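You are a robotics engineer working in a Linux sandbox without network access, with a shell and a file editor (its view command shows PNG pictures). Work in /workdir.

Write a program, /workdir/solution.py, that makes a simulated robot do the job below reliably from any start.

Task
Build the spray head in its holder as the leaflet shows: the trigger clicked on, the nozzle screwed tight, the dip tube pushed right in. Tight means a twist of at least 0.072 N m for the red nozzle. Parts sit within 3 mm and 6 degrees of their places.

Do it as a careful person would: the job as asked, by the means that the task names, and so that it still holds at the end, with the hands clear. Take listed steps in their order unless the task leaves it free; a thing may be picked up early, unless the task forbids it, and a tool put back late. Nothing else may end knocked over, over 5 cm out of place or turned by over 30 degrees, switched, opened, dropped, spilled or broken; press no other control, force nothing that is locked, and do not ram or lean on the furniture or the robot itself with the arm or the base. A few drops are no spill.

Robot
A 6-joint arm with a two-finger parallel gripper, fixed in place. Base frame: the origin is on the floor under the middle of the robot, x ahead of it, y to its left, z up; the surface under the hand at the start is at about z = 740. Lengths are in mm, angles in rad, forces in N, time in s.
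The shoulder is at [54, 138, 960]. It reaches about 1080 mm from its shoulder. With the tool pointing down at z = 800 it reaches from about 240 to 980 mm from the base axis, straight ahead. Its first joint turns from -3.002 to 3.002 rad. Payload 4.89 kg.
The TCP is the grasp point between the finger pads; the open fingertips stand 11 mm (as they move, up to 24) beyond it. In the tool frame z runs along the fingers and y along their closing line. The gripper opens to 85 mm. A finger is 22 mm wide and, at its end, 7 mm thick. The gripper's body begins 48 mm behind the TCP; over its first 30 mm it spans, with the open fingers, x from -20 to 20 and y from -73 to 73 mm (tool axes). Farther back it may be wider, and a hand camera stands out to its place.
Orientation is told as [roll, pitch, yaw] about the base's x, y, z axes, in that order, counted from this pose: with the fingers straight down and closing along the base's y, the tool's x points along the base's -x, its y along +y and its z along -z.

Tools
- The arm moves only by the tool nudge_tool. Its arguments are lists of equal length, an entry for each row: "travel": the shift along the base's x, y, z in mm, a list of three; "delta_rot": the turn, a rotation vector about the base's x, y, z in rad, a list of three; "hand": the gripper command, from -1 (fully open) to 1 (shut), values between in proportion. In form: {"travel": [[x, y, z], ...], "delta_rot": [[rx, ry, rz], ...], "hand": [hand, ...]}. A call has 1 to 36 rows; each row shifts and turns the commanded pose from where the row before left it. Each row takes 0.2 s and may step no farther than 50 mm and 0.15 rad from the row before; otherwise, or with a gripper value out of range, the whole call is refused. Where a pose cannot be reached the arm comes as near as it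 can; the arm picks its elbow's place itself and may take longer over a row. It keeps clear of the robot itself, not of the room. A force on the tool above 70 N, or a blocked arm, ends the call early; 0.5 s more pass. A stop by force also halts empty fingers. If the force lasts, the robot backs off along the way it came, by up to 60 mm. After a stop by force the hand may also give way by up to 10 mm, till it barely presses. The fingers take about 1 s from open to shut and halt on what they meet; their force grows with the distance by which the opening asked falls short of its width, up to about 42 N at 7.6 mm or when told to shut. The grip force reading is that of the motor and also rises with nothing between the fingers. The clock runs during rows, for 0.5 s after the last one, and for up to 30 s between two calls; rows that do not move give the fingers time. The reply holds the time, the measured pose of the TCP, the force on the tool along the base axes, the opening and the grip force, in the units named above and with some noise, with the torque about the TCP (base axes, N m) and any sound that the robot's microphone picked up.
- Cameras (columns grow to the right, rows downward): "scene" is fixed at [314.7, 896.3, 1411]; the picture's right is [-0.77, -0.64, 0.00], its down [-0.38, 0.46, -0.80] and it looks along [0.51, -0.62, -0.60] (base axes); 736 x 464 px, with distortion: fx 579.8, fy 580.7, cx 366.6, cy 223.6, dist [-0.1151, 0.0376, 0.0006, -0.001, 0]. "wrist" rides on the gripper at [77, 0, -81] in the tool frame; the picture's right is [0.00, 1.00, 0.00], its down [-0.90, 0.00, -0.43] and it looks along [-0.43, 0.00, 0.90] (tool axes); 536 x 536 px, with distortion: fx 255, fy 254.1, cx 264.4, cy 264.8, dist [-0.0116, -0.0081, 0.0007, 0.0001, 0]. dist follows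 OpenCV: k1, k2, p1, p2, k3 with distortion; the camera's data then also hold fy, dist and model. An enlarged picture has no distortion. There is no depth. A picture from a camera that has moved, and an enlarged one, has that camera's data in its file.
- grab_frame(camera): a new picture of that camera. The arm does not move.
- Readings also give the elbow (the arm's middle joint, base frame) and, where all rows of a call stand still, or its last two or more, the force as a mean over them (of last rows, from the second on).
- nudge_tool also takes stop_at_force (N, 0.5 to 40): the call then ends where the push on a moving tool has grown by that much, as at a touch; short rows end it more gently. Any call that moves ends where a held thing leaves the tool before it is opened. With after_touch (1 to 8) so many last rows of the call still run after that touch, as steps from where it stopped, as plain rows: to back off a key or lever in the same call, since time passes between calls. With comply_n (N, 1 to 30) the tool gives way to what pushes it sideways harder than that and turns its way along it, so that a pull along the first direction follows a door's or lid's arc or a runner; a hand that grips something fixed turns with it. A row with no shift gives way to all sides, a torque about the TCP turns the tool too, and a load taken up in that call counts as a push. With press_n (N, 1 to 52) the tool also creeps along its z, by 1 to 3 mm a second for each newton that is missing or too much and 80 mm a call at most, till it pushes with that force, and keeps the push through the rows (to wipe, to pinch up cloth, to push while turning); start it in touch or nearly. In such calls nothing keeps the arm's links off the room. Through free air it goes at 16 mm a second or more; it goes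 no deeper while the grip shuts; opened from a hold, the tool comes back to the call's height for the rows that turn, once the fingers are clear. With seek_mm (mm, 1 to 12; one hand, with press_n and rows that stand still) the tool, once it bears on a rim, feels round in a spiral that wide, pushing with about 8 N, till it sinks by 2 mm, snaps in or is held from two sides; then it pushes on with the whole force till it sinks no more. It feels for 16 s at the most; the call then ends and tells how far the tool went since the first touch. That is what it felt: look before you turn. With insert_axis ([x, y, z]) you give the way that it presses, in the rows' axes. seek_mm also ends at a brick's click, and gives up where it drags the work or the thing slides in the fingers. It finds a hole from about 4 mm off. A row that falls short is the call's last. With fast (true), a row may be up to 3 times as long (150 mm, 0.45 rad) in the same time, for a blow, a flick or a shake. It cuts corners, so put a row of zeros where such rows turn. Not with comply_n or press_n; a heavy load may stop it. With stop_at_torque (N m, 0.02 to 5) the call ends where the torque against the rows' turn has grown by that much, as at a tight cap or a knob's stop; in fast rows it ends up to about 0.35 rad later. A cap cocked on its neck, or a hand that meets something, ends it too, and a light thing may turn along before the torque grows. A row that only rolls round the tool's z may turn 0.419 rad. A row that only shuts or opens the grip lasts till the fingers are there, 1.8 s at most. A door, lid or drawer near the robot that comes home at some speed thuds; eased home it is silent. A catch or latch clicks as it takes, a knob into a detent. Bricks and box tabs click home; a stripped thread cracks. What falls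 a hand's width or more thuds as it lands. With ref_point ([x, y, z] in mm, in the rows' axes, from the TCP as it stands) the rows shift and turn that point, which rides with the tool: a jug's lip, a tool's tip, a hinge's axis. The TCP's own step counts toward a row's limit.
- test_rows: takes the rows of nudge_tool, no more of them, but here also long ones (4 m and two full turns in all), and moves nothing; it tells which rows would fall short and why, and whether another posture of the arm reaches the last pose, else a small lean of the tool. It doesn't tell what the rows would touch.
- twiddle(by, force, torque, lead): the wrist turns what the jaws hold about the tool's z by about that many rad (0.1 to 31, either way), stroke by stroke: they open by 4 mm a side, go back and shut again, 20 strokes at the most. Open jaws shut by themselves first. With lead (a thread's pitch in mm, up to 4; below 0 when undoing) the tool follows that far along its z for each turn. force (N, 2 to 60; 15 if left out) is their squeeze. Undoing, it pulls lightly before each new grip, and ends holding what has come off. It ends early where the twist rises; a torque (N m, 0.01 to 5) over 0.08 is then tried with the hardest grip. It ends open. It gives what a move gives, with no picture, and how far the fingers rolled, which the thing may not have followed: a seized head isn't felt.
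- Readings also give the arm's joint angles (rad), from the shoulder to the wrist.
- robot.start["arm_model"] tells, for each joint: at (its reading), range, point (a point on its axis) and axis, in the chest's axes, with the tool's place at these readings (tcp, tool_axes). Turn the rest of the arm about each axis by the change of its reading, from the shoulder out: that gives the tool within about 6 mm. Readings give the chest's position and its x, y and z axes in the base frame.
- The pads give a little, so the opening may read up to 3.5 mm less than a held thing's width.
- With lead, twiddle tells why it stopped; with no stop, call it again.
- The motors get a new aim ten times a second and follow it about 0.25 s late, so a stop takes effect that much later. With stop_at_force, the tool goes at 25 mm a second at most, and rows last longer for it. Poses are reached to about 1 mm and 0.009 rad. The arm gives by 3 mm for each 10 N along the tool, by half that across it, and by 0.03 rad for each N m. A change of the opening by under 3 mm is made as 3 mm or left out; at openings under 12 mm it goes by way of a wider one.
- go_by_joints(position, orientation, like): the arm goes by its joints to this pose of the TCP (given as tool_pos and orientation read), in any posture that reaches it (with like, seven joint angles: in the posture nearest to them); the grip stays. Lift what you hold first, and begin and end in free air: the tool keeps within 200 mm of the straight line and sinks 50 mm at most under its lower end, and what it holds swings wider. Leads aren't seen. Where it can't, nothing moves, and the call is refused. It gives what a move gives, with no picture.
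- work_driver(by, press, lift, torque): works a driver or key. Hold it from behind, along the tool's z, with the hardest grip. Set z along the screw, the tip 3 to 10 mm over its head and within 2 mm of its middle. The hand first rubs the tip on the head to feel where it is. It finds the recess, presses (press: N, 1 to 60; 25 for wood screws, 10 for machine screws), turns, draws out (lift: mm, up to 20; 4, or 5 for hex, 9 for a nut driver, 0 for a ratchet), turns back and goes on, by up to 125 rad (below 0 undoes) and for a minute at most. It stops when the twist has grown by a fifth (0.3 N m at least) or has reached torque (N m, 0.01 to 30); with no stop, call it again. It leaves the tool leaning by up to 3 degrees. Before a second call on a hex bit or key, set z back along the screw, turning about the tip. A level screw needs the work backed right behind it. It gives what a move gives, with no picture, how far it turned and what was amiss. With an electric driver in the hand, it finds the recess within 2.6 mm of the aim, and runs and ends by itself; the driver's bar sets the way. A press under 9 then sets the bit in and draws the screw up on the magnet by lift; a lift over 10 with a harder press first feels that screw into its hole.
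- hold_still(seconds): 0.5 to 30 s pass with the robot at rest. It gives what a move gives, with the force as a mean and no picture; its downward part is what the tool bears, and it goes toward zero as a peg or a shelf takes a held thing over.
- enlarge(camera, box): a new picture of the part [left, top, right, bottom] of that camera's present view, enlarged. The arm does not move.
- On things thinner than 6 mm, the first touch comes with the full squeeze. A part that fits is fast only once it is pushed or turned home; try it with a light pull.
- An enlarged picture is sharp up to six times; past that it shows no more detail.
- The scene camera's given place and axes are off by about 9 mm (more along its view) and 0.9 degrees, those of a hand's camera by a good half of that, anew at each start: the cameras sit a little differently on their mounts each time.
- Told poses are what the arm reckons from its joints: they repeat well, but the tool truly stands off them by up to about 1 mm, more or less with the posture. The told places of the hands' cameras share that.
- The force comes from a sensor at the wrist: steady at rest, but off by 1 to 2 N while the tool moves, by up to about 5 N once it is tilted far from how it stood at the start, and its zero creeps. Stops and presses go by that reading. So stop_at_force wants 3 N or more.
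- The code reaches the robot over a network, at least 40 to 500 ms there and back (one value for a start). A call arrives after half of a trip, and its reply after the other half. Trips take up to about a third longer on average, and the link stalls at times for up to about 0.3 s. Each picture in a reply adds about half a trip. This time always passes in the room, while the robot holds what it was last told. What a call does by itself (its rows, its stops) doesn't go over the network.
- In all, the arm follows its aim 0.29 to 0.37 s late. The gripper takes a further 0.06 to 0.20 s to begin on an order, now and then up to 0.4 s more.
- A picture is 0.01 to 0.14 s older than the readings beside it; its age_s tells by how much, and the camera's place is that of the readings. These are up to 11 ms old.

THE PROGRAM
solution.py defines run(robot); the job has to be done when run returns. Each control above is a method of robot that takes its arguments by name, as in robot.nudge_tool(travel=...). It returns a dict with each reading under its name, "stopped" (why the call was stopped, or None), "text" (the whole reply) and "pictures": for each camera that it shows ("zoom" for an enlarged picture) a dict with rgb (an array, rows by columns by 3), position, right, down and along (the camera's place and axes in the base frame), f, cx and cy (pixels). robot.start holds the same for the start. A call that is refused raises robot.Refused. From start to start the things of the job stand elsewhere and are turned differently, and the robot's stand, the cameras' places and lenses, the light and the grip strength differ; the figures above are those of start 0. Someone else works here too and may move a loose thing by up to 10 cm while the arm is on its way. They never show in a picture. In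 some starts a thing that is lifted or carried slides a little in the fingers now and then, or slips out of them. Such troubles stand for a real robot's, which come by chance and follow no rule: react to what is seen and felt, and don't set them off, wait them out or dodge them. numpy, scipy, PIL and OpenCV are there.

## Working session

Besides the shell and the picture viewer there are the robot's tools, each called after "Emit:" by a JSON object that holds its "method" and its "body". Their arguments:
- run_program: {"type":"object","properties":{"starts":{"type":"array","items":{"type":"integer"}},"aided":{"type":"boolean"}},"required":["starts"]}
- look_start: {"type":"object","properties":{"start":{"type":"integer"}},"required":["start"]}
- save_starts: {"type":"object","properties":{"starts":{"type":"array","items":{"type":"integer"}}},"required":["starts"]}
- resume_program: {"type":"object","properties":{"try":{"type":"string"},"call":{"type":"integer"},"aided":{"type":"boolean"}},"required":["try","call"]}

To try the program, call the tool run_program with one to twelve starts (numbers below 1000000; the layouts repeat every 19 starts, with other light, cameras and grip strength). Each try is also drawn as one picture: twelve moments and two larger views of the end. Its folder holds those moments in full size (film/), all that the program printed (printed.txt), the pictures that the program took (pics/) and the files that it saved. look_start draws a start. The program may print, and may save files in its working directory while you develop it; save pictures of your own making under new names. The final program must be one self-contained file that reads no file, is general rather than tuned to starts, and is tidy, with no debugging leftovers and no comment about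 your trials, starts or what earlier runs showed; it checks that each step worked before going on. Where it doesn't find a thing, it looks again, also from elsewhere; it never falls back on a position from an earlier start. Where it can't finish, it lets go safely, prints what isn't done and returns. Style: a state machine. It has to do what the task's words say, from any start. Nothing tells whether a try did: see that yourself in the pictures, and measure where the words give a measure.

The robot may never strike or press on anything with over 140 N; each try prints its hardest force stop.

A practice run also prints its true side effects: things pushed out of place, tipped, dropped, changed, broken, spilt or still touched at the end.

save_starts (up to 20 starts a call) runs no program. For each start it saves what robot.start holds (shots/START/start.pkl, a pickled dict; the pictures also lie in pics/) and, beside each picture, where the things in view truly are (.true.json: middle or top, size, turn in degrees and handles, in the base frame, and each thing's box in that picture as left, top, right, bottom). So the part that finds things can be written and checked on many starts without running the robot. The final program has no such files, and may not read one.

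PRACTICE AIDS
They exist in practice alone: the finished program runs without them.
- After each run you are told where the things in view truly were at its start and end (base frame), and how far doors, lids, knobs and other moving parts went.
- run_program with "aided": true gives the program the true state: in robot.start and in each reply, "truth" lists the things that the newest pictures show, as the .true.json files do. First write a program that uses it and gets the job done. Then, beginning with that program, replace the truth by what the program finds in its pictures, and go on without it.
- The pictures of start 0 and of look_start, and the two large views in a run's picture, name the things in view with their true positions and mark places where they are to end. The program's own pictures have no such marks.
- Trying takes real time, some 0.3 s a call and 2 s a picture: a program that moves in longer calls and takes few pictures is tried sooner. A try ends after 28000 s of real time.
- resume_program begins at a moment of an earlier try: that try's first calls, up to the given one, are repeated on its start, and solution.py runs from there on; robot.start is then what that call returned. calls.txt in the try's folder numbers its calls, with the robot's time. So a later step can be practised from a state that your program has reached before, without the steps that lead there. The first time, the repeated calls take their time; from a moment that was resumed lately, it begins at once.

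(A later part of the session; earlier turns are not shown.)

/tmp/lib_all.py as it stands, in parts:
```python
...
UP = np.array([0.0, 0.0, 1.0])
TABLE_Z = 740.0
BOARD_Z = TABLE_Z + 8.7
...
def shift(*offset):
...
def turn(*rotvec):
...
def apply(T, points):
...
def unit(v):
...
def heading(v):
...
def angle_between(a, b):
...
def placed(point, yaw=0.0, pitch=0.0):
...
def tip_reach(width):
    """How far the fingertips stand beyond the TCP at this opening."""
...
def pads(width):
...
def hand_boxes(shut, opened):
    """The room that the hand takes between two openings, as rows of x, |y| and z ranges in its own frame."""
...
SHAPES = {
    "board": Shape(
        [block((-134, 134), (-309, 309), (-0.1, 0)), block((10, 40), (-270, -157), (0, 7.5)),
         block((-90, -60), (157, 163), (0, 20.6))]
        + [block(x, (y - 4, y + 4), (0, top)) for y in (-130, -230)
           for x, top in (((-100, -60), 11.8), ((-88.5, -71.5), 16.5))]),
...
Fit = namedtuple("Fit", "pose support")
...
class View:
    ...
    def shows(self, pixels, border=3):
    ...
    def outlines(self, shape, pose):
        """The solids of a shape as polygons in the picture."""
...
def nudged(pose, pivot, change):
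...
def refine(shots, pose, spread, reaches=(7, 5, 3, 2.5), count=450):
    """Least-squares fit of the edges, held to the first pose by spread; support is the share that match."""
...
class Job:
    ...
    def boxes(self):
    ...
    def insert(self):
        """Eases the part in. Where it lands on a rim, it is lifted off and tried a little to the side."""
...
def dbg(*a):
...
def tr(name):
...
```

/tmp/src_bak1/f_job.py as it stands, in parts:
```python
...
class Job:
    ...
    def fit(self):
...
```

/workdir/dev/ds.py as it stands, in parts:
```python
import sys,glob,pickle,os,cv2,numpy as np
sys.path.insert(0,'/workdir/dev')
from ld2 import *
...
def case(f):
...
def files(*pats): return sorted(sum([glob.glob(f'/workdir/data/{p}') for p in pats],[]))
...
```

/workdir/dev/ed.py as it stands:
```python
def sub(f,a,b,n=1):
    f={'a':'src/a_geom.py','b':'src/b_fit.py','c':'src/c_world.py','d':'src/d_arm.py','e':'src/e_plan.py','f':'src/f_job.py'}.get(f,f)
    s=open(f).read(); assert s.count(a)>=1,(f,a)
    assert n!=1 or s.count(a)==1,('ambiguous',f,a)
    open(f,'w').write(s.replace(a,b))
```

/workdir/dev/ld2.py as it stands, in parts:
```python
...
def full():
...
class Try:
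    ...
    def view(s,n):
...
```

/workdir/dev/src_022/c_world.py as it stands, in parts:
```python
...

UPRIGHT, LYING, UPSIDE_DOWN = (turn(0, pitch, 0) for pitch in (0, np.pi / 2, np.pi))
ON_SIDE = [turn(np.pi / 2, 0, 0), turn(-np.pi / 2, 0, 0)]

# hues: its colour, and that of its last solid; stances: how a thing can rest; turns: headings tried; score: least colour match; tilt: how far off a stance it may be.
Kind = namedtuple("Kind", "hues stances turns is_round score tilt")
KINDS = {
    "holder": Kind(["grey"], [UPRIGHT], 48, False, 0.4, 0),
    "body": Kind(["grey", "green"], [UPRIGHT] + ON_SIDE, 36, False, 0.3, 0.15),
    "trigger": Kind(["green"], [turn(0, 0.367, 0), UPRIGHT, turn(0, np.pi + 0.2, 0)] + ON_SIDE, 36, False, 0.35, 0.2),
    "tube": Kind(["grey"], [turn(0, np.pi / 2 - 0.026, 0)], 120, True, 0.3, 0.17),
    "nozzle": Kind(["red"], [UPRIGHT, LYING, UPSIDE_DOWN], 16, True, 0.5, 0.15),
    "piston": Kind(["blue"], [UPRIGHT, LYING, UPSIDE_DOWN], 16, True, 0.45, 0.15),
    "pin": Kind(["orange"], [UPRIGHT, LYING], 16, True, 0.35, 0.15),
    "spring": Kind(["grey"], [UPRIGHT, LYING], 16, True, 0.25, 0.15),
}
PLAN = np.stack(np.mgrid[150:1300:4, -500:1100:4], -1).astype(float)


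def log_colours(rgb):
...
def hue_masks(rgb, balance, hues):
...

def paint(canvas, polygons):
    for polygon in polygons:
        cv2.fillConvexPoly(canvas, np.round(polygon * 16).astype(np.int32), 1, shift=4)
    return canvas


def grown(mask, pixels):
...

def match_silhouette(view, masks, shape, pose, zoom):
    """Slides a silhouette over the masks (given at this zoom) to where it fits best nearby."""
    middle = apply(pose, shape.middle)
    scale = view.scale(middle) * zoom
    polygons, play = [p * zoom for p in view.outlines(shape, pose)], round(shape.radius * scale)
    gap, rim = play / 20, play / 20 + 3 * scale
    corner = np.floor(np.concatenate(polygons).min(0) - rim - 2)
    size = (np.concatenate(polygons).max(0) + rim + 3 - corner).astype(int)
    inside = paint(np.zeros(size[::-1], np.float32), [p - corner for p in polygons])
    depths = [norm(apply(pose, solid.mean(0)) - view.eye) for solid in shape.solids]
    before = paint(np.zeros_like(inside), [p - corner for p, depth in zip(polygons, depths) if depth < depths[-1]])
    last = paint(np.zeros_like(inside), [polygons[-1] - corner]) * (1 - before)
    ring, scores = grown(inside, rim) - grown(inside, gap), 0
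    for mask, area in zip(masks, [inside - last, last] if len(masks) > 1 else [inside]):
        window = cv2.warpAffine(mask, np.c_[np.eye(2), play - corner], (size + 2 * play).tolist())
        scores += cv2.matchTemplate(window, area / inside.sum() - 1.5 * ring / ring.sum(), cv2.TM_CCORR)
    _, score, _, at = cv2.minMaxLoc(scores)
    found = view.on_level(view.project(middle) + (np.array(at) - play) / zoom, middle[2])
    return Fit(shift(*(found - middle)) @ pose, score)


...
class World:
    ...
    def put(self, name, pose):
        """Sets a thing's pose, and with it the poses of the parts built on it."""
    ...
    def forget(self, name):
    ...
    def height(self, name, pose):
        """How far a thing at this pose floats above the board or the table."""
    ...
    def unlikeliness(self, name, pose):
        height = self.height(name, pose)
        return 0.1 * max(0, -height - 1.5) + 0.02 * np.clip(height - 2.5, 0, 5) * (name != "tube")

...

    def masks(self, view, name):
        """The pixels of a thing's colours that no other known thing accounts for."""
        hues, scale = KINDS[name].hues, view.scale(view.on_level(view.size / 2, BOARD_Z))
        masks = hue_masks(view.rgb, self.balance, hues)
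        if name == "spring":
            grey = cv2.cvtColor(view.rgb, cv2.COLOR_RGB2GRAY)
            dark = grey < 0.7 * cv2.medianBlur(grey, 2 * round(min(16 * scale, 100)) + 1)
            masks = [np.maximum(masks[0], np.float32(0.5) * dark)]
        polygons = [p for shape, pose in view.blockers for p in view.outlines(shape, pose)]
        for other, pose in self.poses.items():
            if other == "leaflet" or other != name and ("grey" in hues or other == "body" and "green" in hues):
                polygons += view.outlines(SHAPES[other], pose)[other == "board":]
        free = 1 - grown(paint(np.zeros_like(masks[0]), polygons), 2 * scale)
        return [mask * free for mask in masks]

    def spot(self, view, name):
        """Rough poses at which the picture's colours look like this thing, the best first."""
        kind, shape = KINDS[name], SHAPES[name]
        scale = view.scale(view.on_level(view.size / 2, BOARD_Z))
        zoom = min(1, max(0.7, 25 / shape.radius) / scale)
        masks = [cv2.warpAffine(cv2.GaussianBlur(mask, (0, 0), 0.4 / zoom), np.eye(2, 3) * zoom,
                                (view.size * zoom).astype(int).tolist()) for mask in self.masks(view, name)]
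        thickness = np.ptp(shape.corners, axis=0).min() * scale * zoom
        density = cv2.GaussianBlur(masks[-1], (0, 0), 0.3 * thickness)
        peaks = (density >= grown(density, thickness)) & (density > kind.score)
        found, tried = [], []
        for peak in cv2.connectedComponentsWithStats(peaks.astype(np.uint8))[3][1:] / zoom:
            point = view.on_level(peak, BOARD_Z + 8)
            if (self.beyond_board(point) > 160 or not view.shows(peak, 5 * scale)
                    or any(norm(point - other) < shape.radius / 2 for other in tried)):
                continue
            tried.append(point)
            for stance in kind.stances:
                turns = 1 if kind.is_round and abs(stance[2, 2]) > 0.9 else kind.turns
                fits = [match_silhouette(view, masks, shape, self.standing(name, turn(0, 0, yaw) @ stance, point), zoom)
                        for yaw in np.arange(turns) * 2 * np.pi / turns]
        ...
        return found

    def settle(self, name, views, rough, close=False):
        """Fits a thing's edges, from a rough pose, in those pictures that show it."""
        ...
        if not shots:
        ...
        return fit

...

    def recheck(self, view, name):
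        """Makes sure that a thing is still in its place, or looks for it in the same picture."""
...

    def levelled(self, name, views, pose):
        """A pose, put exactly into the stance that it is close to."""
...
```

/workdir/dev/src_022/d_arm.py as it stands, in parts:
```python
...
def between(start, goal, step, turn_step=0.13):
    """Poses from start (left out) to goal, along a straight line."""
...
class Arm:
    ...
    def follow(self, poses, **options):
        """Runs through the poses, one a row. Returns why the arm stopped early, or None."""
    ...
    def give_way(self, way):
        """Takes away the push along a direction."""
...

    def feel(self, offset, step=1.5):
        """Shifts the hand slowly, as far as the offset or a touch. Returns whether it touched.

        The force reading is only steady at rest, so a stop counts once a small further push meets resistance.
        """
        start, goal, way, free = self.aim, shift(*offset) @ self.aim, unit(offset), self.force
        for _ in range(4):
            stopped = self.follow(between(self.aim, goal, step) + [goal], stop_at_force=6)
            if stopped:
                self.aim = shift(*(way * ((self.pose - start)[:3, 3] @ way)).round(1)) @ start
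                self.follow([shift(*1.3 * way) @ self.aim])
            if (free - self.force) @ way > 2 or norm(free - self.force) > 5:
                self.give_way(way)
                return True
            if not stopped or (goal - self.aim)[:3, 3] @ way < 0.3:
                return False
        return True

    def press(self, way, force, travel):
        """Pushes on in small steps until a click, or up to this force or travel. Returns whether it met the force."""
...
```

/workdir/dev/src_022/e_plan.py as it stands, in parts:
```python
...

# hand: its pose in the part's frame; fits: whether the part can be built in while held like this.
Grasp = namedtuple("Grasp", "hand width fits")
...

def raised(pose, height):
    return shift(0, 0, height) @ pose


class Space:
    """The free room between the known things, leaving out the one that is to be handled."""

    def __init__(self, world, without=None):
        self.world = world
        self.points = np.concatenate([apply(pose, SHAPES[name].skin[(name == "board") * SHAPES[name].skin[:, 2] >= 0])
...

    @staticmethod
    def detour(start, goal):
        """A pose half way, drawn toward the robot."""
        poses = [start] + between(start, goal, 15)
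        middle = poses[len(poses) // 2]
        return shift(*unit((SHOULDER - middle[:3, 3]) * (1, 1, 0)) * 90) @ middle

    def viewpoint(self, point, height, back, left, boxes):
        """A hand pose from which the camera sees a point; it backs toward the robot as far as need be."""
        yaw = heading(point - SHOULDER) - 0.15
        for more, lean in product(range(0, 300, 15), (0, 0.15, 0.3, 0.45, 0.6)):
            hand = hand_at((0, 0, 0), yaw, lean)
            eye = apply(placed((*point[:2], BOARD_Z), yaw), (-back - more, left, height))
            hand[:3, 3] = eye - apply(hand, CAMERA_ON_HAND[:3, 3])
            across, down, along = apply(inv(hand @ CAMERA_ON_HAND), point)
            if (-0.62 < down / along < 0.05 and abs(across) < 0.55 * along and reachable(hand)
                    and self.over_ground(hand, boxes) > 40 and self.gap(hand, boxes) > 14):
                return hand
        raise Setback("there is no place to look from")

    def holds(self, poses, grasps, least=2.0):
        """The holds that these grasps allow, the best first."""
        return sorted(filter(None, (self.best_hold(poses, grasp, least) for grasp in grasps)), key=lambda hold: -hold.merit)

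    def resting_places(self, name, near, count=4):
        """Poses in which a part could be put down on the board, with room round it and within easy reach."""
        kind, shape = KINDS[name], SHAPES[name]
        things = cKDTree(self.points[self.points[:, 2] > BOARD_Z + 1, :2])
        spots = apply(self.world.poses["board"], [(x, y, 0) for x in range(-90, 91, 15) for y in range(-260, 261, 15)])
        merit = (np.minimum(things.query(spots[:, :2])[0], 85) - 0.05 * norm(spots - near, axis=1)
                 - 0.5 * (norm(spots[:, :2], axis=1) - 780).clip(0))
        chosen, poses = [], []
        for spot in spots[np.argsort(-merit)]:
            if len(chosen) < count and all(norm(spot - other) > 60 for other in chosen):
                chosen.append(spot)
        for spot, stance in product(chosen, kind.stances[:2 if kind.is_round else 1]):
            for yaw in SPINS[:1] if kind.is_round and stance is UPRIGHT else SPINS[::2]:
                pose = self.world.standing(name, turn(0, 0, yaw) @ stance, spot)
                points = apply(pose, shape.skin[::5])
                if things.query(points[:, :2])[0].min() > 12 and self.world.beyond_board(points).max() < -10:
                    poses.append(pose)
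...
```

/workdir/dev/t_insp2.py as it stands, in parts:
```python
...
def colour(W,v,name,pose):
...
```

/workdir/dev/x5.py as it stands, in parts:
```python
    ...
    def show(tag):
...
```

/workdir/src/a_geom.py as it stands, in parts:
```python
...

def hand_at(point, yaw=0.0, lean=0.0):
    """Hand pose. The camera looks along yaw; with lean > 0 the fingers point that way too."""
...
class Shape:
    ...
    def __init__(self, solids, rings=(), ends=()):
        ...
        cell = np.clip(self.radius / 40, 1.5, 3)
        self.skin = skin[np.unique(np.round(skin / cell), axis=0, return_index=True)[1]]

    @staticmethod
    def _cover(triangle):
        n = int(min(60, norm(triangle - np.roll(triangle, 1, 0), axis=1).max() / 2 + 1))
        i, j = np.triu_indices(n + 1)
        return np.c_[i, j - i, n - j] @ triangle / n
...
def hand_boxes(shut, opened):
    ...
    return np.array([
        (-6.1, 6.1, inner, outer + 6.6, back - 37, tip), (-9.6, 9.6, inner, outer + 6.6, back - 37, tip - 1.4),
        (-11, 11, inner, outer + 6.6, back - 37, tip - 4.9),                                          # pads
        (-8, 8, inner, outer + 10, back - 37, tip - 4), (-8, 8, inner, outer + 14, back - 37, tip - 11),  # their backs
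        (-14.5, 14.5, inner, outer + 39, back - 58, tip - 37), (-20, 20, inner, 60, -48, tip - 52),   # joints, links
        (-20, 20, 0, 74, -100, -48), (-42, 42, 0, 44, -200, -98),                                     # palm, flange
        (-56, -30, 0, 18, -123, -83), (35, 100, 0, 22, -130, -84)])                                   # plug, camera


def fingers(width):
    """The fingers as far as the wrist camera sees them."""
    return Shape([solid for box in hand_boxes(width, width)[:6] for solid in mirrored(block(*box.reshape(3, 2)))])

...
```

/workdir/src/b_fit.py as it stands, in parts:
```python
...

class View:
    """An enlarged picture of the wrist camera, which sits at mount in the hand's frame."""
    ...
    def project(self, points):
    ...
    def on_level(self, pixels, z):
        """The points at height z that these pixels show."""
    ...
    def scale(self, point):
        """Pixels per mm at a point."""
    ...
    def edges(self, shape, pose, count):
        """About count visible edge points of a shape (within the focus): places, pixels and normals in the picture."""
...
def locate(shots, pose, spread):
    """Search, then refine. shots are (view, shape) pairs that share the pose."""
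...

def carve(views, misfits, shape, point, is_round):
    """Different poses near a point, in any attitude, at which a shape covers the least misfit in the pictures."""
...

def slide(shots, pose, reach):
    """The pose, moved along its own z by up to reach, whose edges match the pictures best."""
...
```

View /tmp/a.jpg

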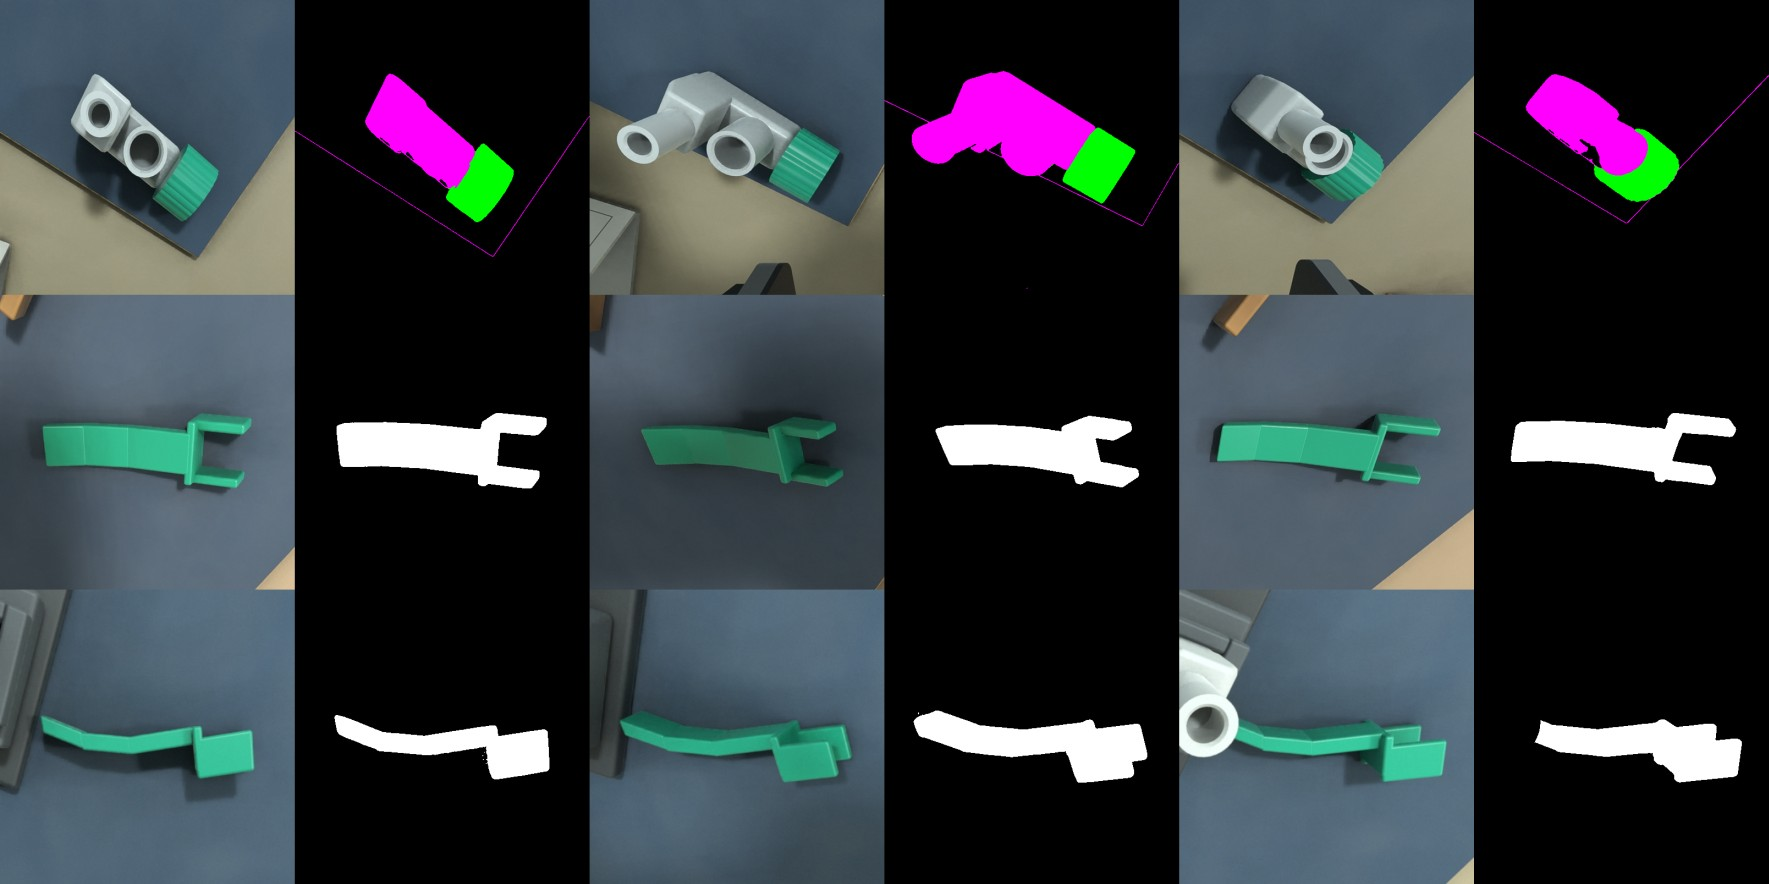

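```bash
cd /workdir; python3 - <<'E'
import sys,re; sys.path.insert(0,'dev')
from ed import sub
s=open('src/b_fit.py').read()
a=s.index('def carve('); b=s.index('def slide(')
s=s[:a]+'''class Blob:
    """The patch of a mask that lies nearest to a point's place in a picture."""

    COMPASS = np.array([np.cos(np.arange(8) * np.pi / 4), np.sin(np.arange(8) * np.pi / 4)])

    def __init__(self, view, mask, point):
        self.view, self.scale = view, view.scale(point)
        solid = 1 - grown(np.uint8(mask < 0.6), 0.25 * self.scale)
        solid = 1 - grown(1 - grown(solid, 2 * self.scale), 1.6 * self.scale)
        self.outside = np.sqrt(cv2.distanceTransform(1 - solid, cv2.DIST_L2, 3) / self.scale + 1) - 1
        self.outside[[0, -1]] = self.outside[:, [0, -1]] = 1
        count, labels, stats, middles = cv2.connectedComponentsWithStats(solid)
        weights = stats[:, 4] / (norm(middles - view.project(point), axis=1) + 10 * self.scale) ** 2
        pixels = np.argwhere(labels == 1 + weights[1:].argmax())[:, ::-1] if count > 1 else view.size[None] / 2
        self.extents = (pixels @ self.COMPASS).max(0)

    def misfit(self, points):
        """How far sets of points stick out of the mask, and how much of the patch they leave unfilled."""
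        pixels = self.view.project(points)
        u, v = np.moveaxis(pixels.clip(0, self.view.size - 1).astype(int), -1, 0)
        unfilled = (self.extents - (pixels @ self.COMPASS).max(-2)).clip(0) / self.scale
        return self.outside[v, u].mean(-1) + 0.25 * (np.sqrt(unfilled + 1) - 1).mean(-1)


def carve(blobs, shape, point, is_round):
    """Poses near a point, in any attitude, at which a shape matches the blobs; the best first, and no two alike."""
    random, skin = np.random.default_rng(0), shape.landmarks - shape.middle

    def misfit(middles, turns):
        points = middles[:, None] + skin @ turns.transpose(0, 2, 1)
        return sum(blob.misfit(points) for blob in blobs) + 0.05 * (TABLE_Z - points[..., 2].min(1)).clip(0)

    middles = point + random.uniform(-1, 1, (4000, 3)) * (8 + shape.radius / 4)
    turns = Rotation.from_quat(random.normal(size=(4000, 4))).as_matrix()
    best = np.argsort(misfit(middles, turns))[:40]
    for spread in 0.4 * 0.84 ** np.arange(20):
        changes = random.normal(0, spread, (1200, 6)) * random.random((1200, 1)) * (np.arange(1200) % 30 > 0)[:, None]
        middles = middles[best].repeat(30, 0) + changes[:, :3] * (10 + shape.radius / 2)
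        turns = Rotation.from_rotvec(changes[:, 3:]).as_matrix() @ turns[best].repeat(30, 0)
        misfits = misfit(middles, turns)
        best = misfits.reshape(40, 30).argmin(1) + 30 * np.arange(40)
    poses, axes = [], slice(2 * is_round, 3)
    for k in best[np.argsort(misfits[best])]:
        pose = np.r_[np.c_[turns[k], middles[k] - turns[k] @ shape.middle], [(0, 0, 0, 1)]]
        if all(norm((pose - other)[:3, axes]) > 0.4 or norm(apply(pose - other, shape.middle)) > 5 for other in poses):
            poses.append(pose)
    return poses


'''+s[b:]
open('src/b_fit.py','w').write(s)
sub('a',"""        self.skin = skin[np.unique(np.round(skin / cell), axis=0, return_index=True)[1]]
""","""        self.skin = skin[np.unique(np.round(skin / cell), axis=0, return_index=True)[1]]
        self.landmarks, gaps = np.zeros((70, 3)), np.full(len(self.skin), np.inf)
        for landmark in self.landmarks:  # each as far as can be from those before
            landmark[:] = self.skin[gaps.argmax()]
            gaps = np.minimum(gaps, norm(self.skin - landmark, axis=1))
""")
# grown() moves up beside the pictures
s=open('src/c_world.py').read()
a=s.index('def paint('); b=s.index('def match_silhouette(')
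blk=s[a:b]; open('src/c_world.py','w').write(s[:a]+s[b:])
sub('b','class View:',blk+'class View:')
E
cat > dev/t_carve.py <<'E'
import sys,time; sys.path.insert(0,'/workdir/dev')
from ds import *
globals().update(ns)
tiles=[]
for f in files(*sys.argv[1:]):
    name,w,views,wide,t,b=case(f); shape=SHAPES[name]
    t0=time.time()
    point=views[0].on_level(views[0].size/2,BOARD_Z+shape.radius/2*(name!='tube')+5)
    blobs=[Blob(v,sum(w.masks(v,name)),point) for v in views]
    poses=carve(blobs,shape,point,KINDS[name].is_round)[:5]
    t1=time.time()
    shots=[(v,shape) for v in views]
    fits=[locate(shots,p,(2,2,3,0.1,0.1,0.1)) for p in poses]
    if shape.ends: fits=[locate(shots, slide(shots, fit.pose, 8), (2, 2, 2, .03,.03, 0.02)) for fit in fits]
    def cost(p): return np.mean([b.misfit(apply(p,shape.landmarks)) for b in blobs])
    n=np.array([sum(len(v.edges(shape,x.pose,450)[0]) for v in views) for x in fits]); n=n/n.mean()
    rate=[(fit.support-0.35)*m-0.7*cost(fit.pose)-w.unlikeliness(name,fit.pose) for fit,m in zip(fits,n)]
    k=int(np.argmax(rate)); p=fits[k].pose
    print(os.path.basename(f)[:-4],k,' '.join(f"{r:.2f}({x.support:.2f}/{cost(x.pose):.2f}/{x.pose[2,2]:.1f})" for r,x in sorted(zip(rate,fits),key=lambda e:-e[0])[:3]),'err',(apply(p,shape.middle)-t['centre']).round(1),'tilt %.0f/%d'%(np.degrees(np.arccos(p[2,2])),t['tilt']),'h%.1f'%w.height(name,p),'%.1f %.1f'%(t1-t0,time.time()-t1))
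E
(python3 dev/t_carve.py 'piston_022s42_1[25]*' 'spring_022s41*' 'spring_022s4[78]_1[01]*' 'pin_022s4[3-4]*' 'trigger_022s4[57]*' > /tmp/o1.txt &  python3 dev/t_carve.py 'body_022*' 'tube_022s39_[23]*' 'tube_022s46_[34]*' > /tmp/o2.txt; wait); cat /tmp/o1.txt /tmp/o2.txt
```

```text
pin_022s43_201 0 0.31(0.73/0.10/-1.0) 0.31(0.74/0.12/1.0) err [-0.6 -0.9  0.8] tilt 179/0 h1.0 0.8 0.4
pin_022s43_226 0 0.39(0.80/0.08/-1.0) 0.36(0.78/0.10/1.0) err [-0.3 -1.2  0.7] tilt 179/0 h0.9 0.6 0.4
pin_022s44_212 0 0.40(0.83/0.11/-1.0) 0.35(0.78/0.12/1.0) err [ 1.3 -0.5  0.7] tilt 179/0 h1.0 0.9 0.6
piston_022s42_122 1 0.40(0.77/0.12/0.6) 0.25(0.75/0.12/-0.6) -0.55(0.34/0.26/0.1) err [ 1.3 -0.4 -0.6] tilt 51/53 h-0.9 0.7 0.8
piston_022s42_157 1 0.42(0.80/0.12/0.6) 0.41(0.79/0.13/0.6) 0.28(0.79/0.12/-0.6) err [ 1.3 -0.4 -0.8] tilt 52/53 h-1.1 0.6 0.8
spring_022s41_108 1 0.18(0.69/0.22/-0.0) 0.15(0.72/0.24/-0.0) -0.06(0.53/0.35/-0.6) err [-0.2 -0.3  0.1] tilt 91/90 h0.4 0.9 0.9
spring_022s41_117 0 0.22(0.76/0.22/0.0) 0.21(0.74/0.21/-0.0) -0.04(0.57/0.26/-0.4) err [-0.2 -0.1 -0.1] tilt 89/90 h0.3 0.7 1.0
spring_022s41_266 2 -0.84(0.20/0.86/0.1) -0.89(0.14/0.82/-0.8) -0.90(0.13/0.82/0.8) err [-386.3  346.6   20.7] tilt 83/90 h20.3 0.9 1.1
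spring_022s41_90 0 0.16(0.70/0.22/-0.0) 0.15(0.68/0.21/0.0) -0.05(0.59/0.35/-0.4) err [ 0.4 -0.2 -0.5] tilt 91/90 h-0.2 0.8 0.9
spring_022s41_99 0 0.23(0.74/0.20/0.0) 0.22(0.73/0.21/-0.0) -0.11(0.61/0.35/-0.3) err [-0.1 -0.1  0.3] tilt 88/90 h0.5 0.7 1.1
spring_022s47_107 2 0.22(0.71/0.20/-1.0) 0.22(0.72/0.20/1.0) 0.20(0.71/0.21/-1.0) err [-0.1  0.1  0.2] tilt 174/0 h-0.2 0.8 0.8
spring_022s47_118 0 0.20(0.67/0.16/1.0) 0.17(0.67/0.21/-1.0) -0.09(0.48/0.32/-0.8) err [ 0.  -0.4 -0.2] tilt 1/0 h-0.1 1.0 1.1
spring_022s48_102 2 0.31(0.72/0.09/1.0) 0.28(0.69/0.09/-1.0) 0.27(0.70/0.10/1.0) err [ 1.1 -1.3  0.7] tilt 5/0 h0.7 0.7 0.7
trigger_022s45_154 0 0.49(0.89/0.08/0.9) 0.46(0.87/0.08/0.9) 0.00(0.45/0.14/0.9) err [ 0.  -0.   1.1] tilt 21/21 h2.0 0.8 0.9
trigger_022s45_163 0 0.50(0.90/0.08/0.9) 0.49(0.90/0.08/0.9) 0.11(0.53/0.11/0.9) err [0.2 0.1 0.6] tilt 21/21 h1.6 1.0 1.1
trigger_022s45_172 2 0.51(0.91/0.08/0.9) 0.50(0.90/0.08/0.9) 0.09(0.53/0.12/0.9) err [0.2 0.  0.7] tilt 21/21 h1.7 0.7 1.1
trigger_022s45_219 1 0.41(0.81/0.07/0.9) 0.41(0.80/0.07/0.9) 0.08(0.51/0.13/0.9) err [0.8 0.7 0.9] tilt 21/21 h1.9 0.9 1.0
trigger_022s45_266 0 0.42(0.81/0.08/0.9) 0.41(0.81/0.08/0.9) -0.00(0.46/0.16/-1.0) err [0.8 0.1 0.7] tilt 21/21 h1.7 0.7 1.1
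trigger_022s45_313 1 0.37(0.77/0.08/0.9) 0.35(0.76/0.08/0.9) 0.00(0.47/0.16/-1.0) err [ 0.2 -0.   0.5] tilt 21/21 h1.4 0.8 1.0
trigger_022s47_248 0 0.41(0.83/0.09/1.0) 0.41(0.83/0.09/1.0) 0.01(0.53/0.16/-0.8) err [-0.8 -0.6  0.8] tilt 1/1 h1.9 0.8 0.9
trigger_022s47_272 0 0.24(0.71/0.15/0.0) 0.02(0.50/0.19/-0.2) -0.30(0.29/0.31/0.3) err [-0.6 -0.4  0.8] tilt 88/90 h0.5 0.7 1.2
trigger_022s47_281 0 0.20(0.66/0.15/0.0) 0.02(0.51/0.20/-0.2) -0.18(0.37/0.28/-0.4) err [-0.8 -0.3  0.9] tilt 89/90 h0.7 0.7 1.0
trigger_022s47_290 0 0.24(0.69/0.15/0.0) 0.15(0.62/0.16/-0.0) -0.32(0.36/0.28/0.4) err [-0.7 -0.4  0.9] tilt 88/90 h0.4 0.9 1.2
trigger_022s47_299 0 0.17(0.64/0.16/0.0) -0.18(0.36/0.27/-0.4) -0.30(0.33/0.27/0.4) err [-0.7 -0.2  0.3] tilt 88/90 h0.1 0.9 1.2
body_022s39_31 0 0.38(0.76/0.13/1.0) -0.66(0.34/0.32/1.0) -0.87(0.40/0.38/-0.7) err [-0.2  0.4  1.2] tilt 0/0 h1.5 0.7 0.9
body_022s41_31 0 0.44(0.83/0.12/1.0) -0.04(0.48/0.25/1.0) -0.19(0.39/0.34/1.0) err [ 0.9 -0.5  1.2] tilt 0/0 h1.6 0.7 1.2
body_022s41_57 1 0.47(0.84/0.11/1.0) 0.46(0.84/0.11/1.0) -0.54(0.41/0.36/1.0) err [-0.2 -0.3  1.2] tilt 0/0 h1.5 0.9 1.2
body_022s42_31 1 0.37(0.75/0.11/1.0) 0.37(0.75/0.11/1.0) -0.30(0.36/0.34/1.0) err [ 1.7  0.1 -0.5] tilt 0/0 h-0.3 0.7 1.2
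body_022s43_31 0 0.43(0.83/0.11/1.0) 0.29(0.68/0.10/1.0) -0.35(0.43/0.40/1.0) err [-0.2 -1.   0.5] tilt 0/0 h0.7 1.0 1.4
body_022s44_31 0 0.43(0.87/0.22/1.0) -0.43(0.47/0.44/1.0) -1.06(0.41/0.44/0.3) err [ 0.4 -0.5  1.3] tilt 0/0 h1.4 1.0 1.5
body_022s45_31 0 0.39(0.85/0.24/1.0) 0.04(0.56/0.26/1.0) -1.09(0.29/0.52/-0.8) err [-1.  -0.1  0.5] tilt 0/0 h0.7 0.9 1.0
body_022s45_54 0 0.35(0.76/0.15/1.0) -0.13(0.47/0.36/1.0) -0.31(0.41/0.36/1.0) err [0.2 0.6 0.8] tilt 1/0 h0.9 0.7 1.4
body_022s46_33 0 0.43(0.81/0.12/1.0) -0.19(0.39/0.33/1.0) -0.35(0.35/0.31/1.0) err [1.  0.3 1. ] tilt 0/0 h1.2 0.7 1.1
body_022s47_31 0 0.31(0.77/0.20/1.0) -0.20(0.44/0.29/0.9) -0.24(0.43/0.33/0.9) err [-0.7 -0.7  0.5] tilt 0/0 h0.8 0.7 1.4
body_022s48_31 0 0.37(0.82/0.21/1.0) -0.87(0.37/0.41/1.0) -1.03(0.31/0.38/0.4) err [ 0.7 -1.2  0.6] tilt 0/0 h0.8 0.8 1.0
body_022s49_31 0 0.44(0.87/0.13/1.0) -0.33(0.40/0.33/1.0) -0.58(0.41/0.35/1.0) err [ 0.4  0.  -0.1] tilt 0/0 h0.1 0.7 0.9
tube_022s39_257 0 0.47(0.91/0.11/-0.1) -0.08(0.51/0.34/0.0) -0.15(0.47/0.39/0.0) err [0.6 1.  0.6] tilt 95/5 h0.7 0.8 1.5
tube_022s39_281 0 0.59(0.86/0.06/0.0) 0.02(0.70/0.21/-0.1) -0.27(0.84/0.82/0.0) err [-0.4  0.1  1. ] tilt 89/2 h1.1 0.6 1.7
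tube_022s39_329 0 0.50(0.78/0.08/0.0) 0.19(0.71/0.30/0.0) -0.66(0.48/0.65/0.2) err [0.3 0.4 1.1] tilt 89/2 h1.4 0.7 1.7
tube_022s46_351 0 0.38(0.91/0.31/0.0) -0.20(0.53/0.55/-0.1) -0.28(0.47/0.59/0.0) err [ 1.4 -0.2  1. ] tilt 90/0 h9.9 1.0 3.1
tube_022s46_412 0 0.50(0.88/0.06/0.0) -0.37(0.58/0.23/-0.1) err [ 1.6 -0.4  0.8] tilt 89/2 h1.0 0.6 1.1
tube_022s46_475 0 0.51(0.88/0.06/0.0) -0.43(0.59/0.24/-0.1) -0.49(0.44/0.43/0.0) err [ 0.7 -0.   0.9] tilt 89/2 h1.0 0.7 1.2
```

```bash
cd /workdir; python3 - <<'E'
import sys,re; sys.path.insert(0,'dev')
from ed import sub
# ---- geometry
sub('a',"""        (-6.1, 6.1, inner, outer + 6.6, back - 37, tip), (-9.6, 9.6, inner, outer + 6.6, back - 37, tip - 1.4),
        (-11, 11, inner, outer + 6.6, back - 37, tip - 4.9),                                          # pads
        (-8, 8, inner, outer + 10, back - 37, tip - 4), (-8, 8, inner, outer + 14, back - 37, tip - 11),  # their backs
        (-14.5, 14.5, inner, outer + 39, back - 58, tip - 37), (-20, 20, inner, 60, -48, tip - 52),   # joints, links
        (-20, 20, 0, 74, -100, -48), (-42, 42, 0, 44, -200, -98),                                     # palm, flange
        (-56, -30, 0, 18, -123, -83), (35, 100, 0, 22, -130, -84)])                                   # plug, camera
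""","""        (-11, 11, inner, outer + 6.6, back - 37, tip),          # pads
        (-8, 8, inner, outer + 10, back - 37, tip - 4),         # their backs
        (-8, 8, inner, outer + 14, back - 37, tip - 11),
        (-14.5, 14.5, inner, outer + 39, back - 58, tip - 37),  # finger joints
        (-20, 20, inner, 60, -48, tip - 52),                    # links
        (-20, 20, 0, 74, -100, -48),                            # palm
        (-42, 42, 0, 44, -200, -98),                            # flange
        (-56, -30, 0, 18, -123, -83),                           # plug
        (35, 100, 0, 22, -130, -84)])                           # camera


def box_gap(points, boxes):
    \"\"\"How near points in the hand's frame come to its boxes, up to 15 mm.\"\"\"
    points = np.c_[points[:, 0], abs(points[:, 1]), points[:, 2]]
    low, high = boxes[:, ::2], boxes[:, 1::2]
    points = points[((points > low.min(0) - 15) & (points < high.max(0) + 15)).all(1)][:, None]
    return norm(np.maximum(low - points, points - high).clip(0), axis=2).min(initial=15)
""")
sub('a',"hand_boxes(width, width)[:6]","hand_boxes(width, width)[:4]")
sub('a','''def hand_at(point''','''def raised(pose, height):
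    return shift(0, 0, height) @ pose


def backed(hand, distance):
    return hand @ shift(0, 0, -distance)


def hand_at(point''')

# ---- world
s=open('src/c_world.py').read()
a=s.index('UPRIGHT, LYING'); b=s.index('PLAN = ')
s=s[:a]+'''UPRIGHT, LYING, UPSIDE_DOWN = (turn(0, pitch, 0) for pitch in (0, np.pi / 2, np.pi))
ON_SIDE = [turn(np.pi / 2, 0, 0), turn(-np.pi / 2, 0, 0)]
ON_BELLY = turn(0, 0.367, 0)

# hues: a thing's colour, and that of its last solid if it differs; stances: how it can rest;
# turns: how many headings are tried; score: the least match of its colour.
Kind = namedtuple("Kind", "hues stances turns is_round score")
KINDS = {
    "holder": Kind(["grey"], [UPRIGHT], 48, False, 0.4),
    "body": Kind(["grey", "green"], [UPRIGHT, turn(0, -np.pi / 2, 0)] + ON_SIDE, 36, False, 0.3),
    "trigger": Kind(["green"], [ON_BELLY, UPRIGHT, turn(0, np.pi + 0.2, 0)] + ON_SIDE, 36, False, 0.3),
    "tube": Kind(["grey"], [turn(0, np.pi / 2 - 0.026, 0)], 120, True, 0.3),
    "nozzle": Kind(["red"], [UPRIGHT, LYING, UPSIDE_DOWN], 16, True, 0.4),
    "piston": Kind(["blue"], [UPRIGHT, LYING, UPSIDE_DOWN], 16, True, 0.4),
    "pin": Kind(["orange"], [UPRIGHT, LYING], 16, True, 0.35),
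    "spring": Kind(["grey"], [UPRIGHT, LYING], 16, True, 0.25),
}
'''+s[b:]
a=s.index('    def masks('); b=s.index('    def spot(')
s=s[:a]+'''    def masks(self, view, name):
        """The pixels of a thing's colours that no other known thing accounts for."""
        hues, scale = KINDS[name].hues, view.scale(view.on_level(view.size / 2, BOARD_Z))
        masks = hue_masks(view.rgb, self.balance, hues)
        grey = cv2.cvtColor(view.rgb, cv2.COLOR_RGB2GRAY)
        around = cv2.medianBlur(grey, 2 * round(min(16 * scale, 100)) + 1)
        if name == "spring":  # it mirrors its surroundings, but is dark between its coils
            masks = [np.maximum(masks[0], np.float32(0.5) * (grey < 0.7 * around))]
        polygons = [p for shape, pose in view.blockers for p in view.outlines(shape, pose)]
        for other, pose in self.poses.items():
            alike = "grey" in hues or other in KINDS and set(hues) & set(KINDS[other].hues)
            if other == "leaflet" or alike and other not in (name, "holder"):
                polygons += view.outlines(SHAPES[other], pose)[other == "board":]
        free = 1 - grown(paint(np.zeros_like(masks[0]), polygons), 2 * scale)
        masks = [mask * free for mask in masks]
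        if hues[0] == "grey" and name != "holder" and "holder" in self.poses:  # what lies on it is brighter
            holder = grown(paint(np.zeros_like(grey), view.outlines(SHAPES["holder"], self.poses["holder"])), 2 * scale) > 0
            if holder.any():
                masks[0][holder & (grey < 1.5 * np.minimum(around, 1.3 * np.median(grey[holder])))] = 0
        return masks

'''+s[b:]
a=s.index('    def settle('); b=s.index('    def recheck(')
s=s[:a]+'''    @staticmethod
    def settle(name, views, rough):
        """Fits a thing's edges, from a rough pose, in those pictures that show it."""
        shape = SHAPES[name]
        shots = [(view, shape) for view in views if view.shows(view.project(apply(rough, shape.corners))).mean() > 0.2]
        if not shots:
            return Fit(rough, 0.0)
        stereo = max(norm(view.eye - shots[0][0].eye) for view, _ in shots) > 50
        depth, tilt = (12, 0.17) if stereo and name in ("trigger", "tube") else (0, 0)
        reach = 3 + shape.radius / 15
        fit = locate(shots, rough, (reach, reach, depth, tilt, tilt, 2 * np.pi / KINDS[name].turns))
        if shape.ends:
            return locate(shots, slide(shots, fit.pose, 24), (2, 2, depth / 6, tilt / 6, tilt / 6, 0.02))
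        return fit

    def examine(self, name, views, point):
        """The fit of a thing near a point in close pictures from several sides, however it may lie."""
        shape, shots = SHAPES[name], [(view, SHAPES[name]) for view in views]
        rough = sorted(self.spot(views[0], name), key=lambda fit: -fit.support)
        rough = [fit.pose for fit in rough if norm(apply(fit.pose, shape.middle) - point) < 20][:3]
        fits = [self.settle(name, views, pose) for pose in rough + [self.poses[name]]]
        if name == "holder":
            return max(fits, key=lambda fit: fit.support)
        blobs = [Blob(view, sum(self.masks(view, name)), point) for view in views]
        poses = carve(blobs, shape, point, KINDS[name].is_round)[:5]
        poses += [fit.pose for fit in sorted(fits, key=lambda fit: -fit.support)[:2]]
        fits = [locate(shots, slide(shots, pose, 8) if shape.ends else pose, (2, 2, 3, 0.1, 0.1, 0.1)) for pose in poses]
        lengths = np.array([sum(len(view.edges(shape, fit.pose, 450)[0]) for view in views) for fit in fits]) + 1
        rated = [(fit.support - 0.35) * length / lengths.mean() - self.unlikeliness(name, fit.pose)
                 - 0.7 * np.mean([blob.misfit(apply(fit.pose, shape.landmarks)) for blob in blobs])
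                 for fit, length in zip(fits, lengths)]
        dbg('  examine', [f"{r:.2f}({f.support:.2f}/{f.pose[2, 2]:.1f}/{self.height(name, f.pose):.0f})" for r, f in zip(rated, fits)])  #DBG
        best = fits[np.argmax(rated)]
        return Fit(self.levelled(name, shots, best.pose), best.support)

    def scan(self, views, names):
        """Looks for these things, and forgets those that have gone from where the pictures show."""
        for name in names:
            rough = sorted((fit for view in views for fit in self.spot(view, name)),
                           key=lambda fit: self.doubt(name, fit.pose) - fit.support)[:5]
            fits = [self.settle(name, views, fit.pose) for fit in rough]
            least = 0.35 if "grey" in KINDS[name].hues else 0.15
            rated = [(fit.support + first.support - self.doubt(name, fit.pose), k)
                     for k, (fit, first) in enumerate(zip(fits, rough)) if fit.support > least]
            dbg('  scan', name, [f"{a.support:.2f}+{b.support:.2f}@{apply(b.pose, SHAPES[name].middle)[:2].round()}" for a, b in zip(rough, fits)], tr(name))  #DBG
            if rated:
                self.put(name, fits[max(rated)[1]].pose)
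            elif name in self.poses:
                corners = apply(self.poses[name], SHAPES[name].corners)
                if any(view.shows(view.project(corners)).all() for view in views):
                    self.forget(name)

    def doubt(self, name, pose):
        """Grows with each time that a closer look found no such thing at this place."""
        middle = apply(pose, SHAPES[name].middle)
        return sum(0.3 for other, point in self.mirages if other == name and norm((middle - point)[:2]) < 20)

'''+s[b:]
a=s.index('    def levelled(')
s=s[:a]+'''    def levelled(self, name, shots, pose):
        """A pose, put exactly into the stance that it is close to."""
        for stance in KINDS[name].stances if name not in ("trigger", "tube") else []:
            if KINDS[name].is_round:
                target = unit(pose[:3, 2] * (1, 1, 0) + 1e-9) if stance is LYING else stance[:3, 2]
                now = pose[:3, 2]
            else:
                target, now = UP, pose[:3, :3] @ stance[2, :3]
            if angle_between(now, target) < (0.17 if name == "spring" else 0.06):
                pose = nudged(pose, apply(pose, SHAPES[name].middle), np.r_[0, 0, 0, np.cross(now, target)])
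                return refine(shots, pose, np.array((2, 2, 2, 0, 0, 0.05))).pose
        return pose
'''
open('src/c_world.py','w').write(s)
sub('c',"return 0.1 * max(0, -height - 1.5) + 0.02 * np.clip(height - 2.5, 0, 5) * (name != \"tube\")","return 0.1 * max(0, -height - 1.5) + 0.01 * np.clip(height - 2.5, 0, 5)")

# ---- arm
s=open('src/d_arm.py').read()
a=s.index('    def feel('); b=s.index('    def press(')
s=s[:a]+'''    def feel(self, offset, step=1.5):
        """Shifts the hand slowly, as far as the offset or a touch. Returns how far short a touch has left it.

        The force reading is only steady at rest, so a stop counts once a small further push meets resistance.
        """
        start, goal, way, free = self.aim, shift(*offset) @ self.aim, unit(offset), self.force
        for _ in range(5):
            stopped = self.follow(between(self.aim, goal, step) + [goal], stop_at_force=6)
            if stopped:
                self.aim = shift(*(way * ((self.pose - start)[:3, 3] @ way)).round(1)) @ start
                self.follow([shift(*1.3 * way) @ self.aim])
            if (free - self.force) @ way > 2 or norm(free - self.force) > 5:
                self.give_way(way)
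                break
            if not stopped or (goal - self.aim)[:3, 3] @ way < 0.3:
                return 0.0
        return max((goal - self.pose)[:3, 3] @ way, 0.0)

'''+s[b:]
open('src/d_arm.py','w').write(s)

# ---- plan
s=open('src/e_plan.py').read()
a=s.index('# hand: its pose'); b=s.index('class Space')
s=s[:a]+'''# hand: its pose in the part's frame; fits: whether the part can be built in while held like this;
# flaw: how much less firm it is than a grip in the middle of the pads.
Grasp = namedtuple("Grasp", "hand width fits flaw")
Hold = namedtuple("Hold", "merit pose grasp opening")
SPINS = np.arange(24) * np.pi / 12

# Stances in which a part is put down, and stances from which it topples into the first of them.
PUT_DOWN = {name: kind.stances[:2 if kind.is_round else 1] for name, kind in KINDS.items()}
TOPPLING = {"trigger": [turn(0.8, 0, 0) @ ON_BELLY, turn(-0.8, 0, 0) @ ON_BELLY, turn(0, 1.64, 0)]}


def leaning(lean, spin=0.0):
    return turn(0, 0, spin) @ turn(0, -lean, 0)


def pinches(point, width, frame=UPRIGHT, depth=0.0, offsets=(0,), fits=False):
    """Grasps that come down a frame's z and close along its y, with the fingertips at a depth beyond a point.

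    There are two (the camera on either side) for each offset of the pads from that point.
    """
    hand = shift(*point) @ frame @ backed(hand_at((0, 0, 0)), tip_reach(width) - depth)
    return [Grasp(hand @ shift(offset, 0, 0) @ turn(0, 0, side), width, fits and not offset, 1.5 * bool(offset))
            for offset in offsets for side in (0, np.pi)]


def round_grasps(radius, length, depth):
    """From above, slanted (to stand it up or lay it down), across and end to end."""
    top, middle, width = (0, 0, length - depth), (0, 0, length / 2), 2 * radius
    slant, reach = min(9.4, length - 8.8), min(radius - 1.6, 5)
    total = SHAPES["piston"].corners[:, 2].max() if radius == 7.6 else length
    return (pinches(top, width, offsets=(0, 7.5, -7.5), fits=True)[::2]
            + pinches(top, width, leaning(0.35))
            + pinches((radius - 9.2, 0, slant), width, leaning(np.pi / 4))
            + pinches((radius - 9.2, 0, length - slant), width, leaning(3 * np.pi / 4))
            + pinches(middle, width, leaning(np.pi / 2), reach, (0, length / 2 + 3, -length / 2 - 3))
            + pinches((0, 0, total / 2), total, leaning(np.pi / 2) @ turn(0, 0, np.pi / 2), reach, (0, 8, -8)))


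def possible(name, grasps):
    """Those grasps in which nothing but the pads touches the part."""
    return [grasp for grasp in grasps
            if box_gap(apply(inv(grasp.hand), SHAPES[name].skin), hand_boxes(grasp.width + 1, grasp.width + 6)) > 0]


GRASPS = {name: possible(name, [grasp for group in groups for grasp in group]) for name, groups in {
    "body": [pinches((-3, 0, 20), 24, leaning(lean), fits=abs(lean) < 0.4) for lean in np.arange(-8, 8) * 0.39]
    + [pinches((0, 0, 54), 15, leaning(lean, spin)) for lean in (0.4, 0.8, 1.57, 2.2) for spin in SPINS[::2]],
    "spring": [round_grasps(5.6, 13.6, 6)],
    "piston": [round_grasps(7.6, 18, 4.5)],
    "trigger": [pinches((-8, 0, 4), 23.2, leaning(lean), fits=True) for lean in (0, 0.18, 0.367)]
    + [pinches((-8, 0, 6.6), 23.2, leaning(lean), 2) for lean in (-0.3, 0.9, 1.57, 2.9, 3.34, 3.8)]
    + [pinches((-7, 0, 5), 23.2, leaning(2.49))]
    + [pinches((x, 0, 14.8), 15, leaning(lean), 4) for x in (17, 27) for lean in (-0.2, 0.3, 0.8)]
    + [pinches((x, 0, z), 5.2, leaning(slope) @ side, -1.5)
       for x, z, slope in ((17, 14.8, 0.01), (37.2, 17.4, 0.26)) for side in ON_SIDE],
    "pin": [round_grasps(4, 20, 4.2)],
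    "nozzle": [round_grasps(10.5, 22, 13)],
    "tube": [pinches((0, 0, along), 6, leaning(np.pi / 2), 3, fits=along == 49) for along in (49, 25, 37, 62, 76, 93, 110)],
}.items()}


def likenesses(name, pose):
    """The poses in which a part looks the same."""
    if not KINDS[name].is_round:
        return [pose]
    axis = pose[:3, 2]
    level = placed(pose[:3, 3], heading(axis), angle_between(axis, UP))
    ends = [level]
    if name in ("spring", "pin"):
        ends.append(level @ shift(*2 * SHAPES[name].middle) @ turn(np.pi, 0, 0))
        ends[1] = ends[1] if abs(axis[2]) > 0.7 else ends[1]
    return [end @ turn(0, 0, spin) for end in ends for spin in (SPINS if abs(axis[2]) > 0.5 else [0])]


'''+s[b:]
open('src/e_plan.py','w').write(s)
E
grep -n "" src/e_plan.py | sed -n '75,100p'
```

```text
75:        ends[1] = ends[1] if abs(axis[2]) > 0.7 else ends[1]
76:    return [end @ turn(0, 0, spin) for end in ends for spin in (SPINS if abs(axis[2]) > 0.5 else [0])]
77:
78:
79:class Space:
80:    """The free room between the known things, leaving out the one that is to be handled."""
81:
82:    def __init__(self, world, without=None):
83:        self.world = world
84:        self.points = np.concatenate([apply(pose, SHAPES[name].skin[(name == "board") * SHAPES[name].skin[:, 2] >= 0])
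85:                                      for name, pose in world.poses.items() if name != without])
86:
87:    def over_ground(self, hand, boxes):
88:        corners = boxes[:, list(product((0, 1), (2, 3), (4, 5)))].reshape(-1, 3)
89:        corners = apply(hand, np.r_[corners, corners * (1, -1, 1)])
90:        return (corners[:, 2] - self.world.ground(corners, 2)).min()
91:
92:    def gap(self, hand, boxes):
93:        """How near the hand and the wrist come to the things, up to 15 mm."""
94:        local = apply(inv(hand), self.points)
95:        local[:, 1] = abs(local[:, 1])
96:        low, high = boxes[:, ::2], boxes[:, 1::2]
97:        local = local[((local > low.min(0) - 15) & (local < high.max(0) + 15)).all(1)][:, None]
98:        gap = norm(np.maximum(low - local, local - high).clip(0), axis=2).min(initial=15)
99:        joints = posture(hand).joints
100:        tall = self.points[self.points[:, 2] > joints[:, 2].min() - 80]
```

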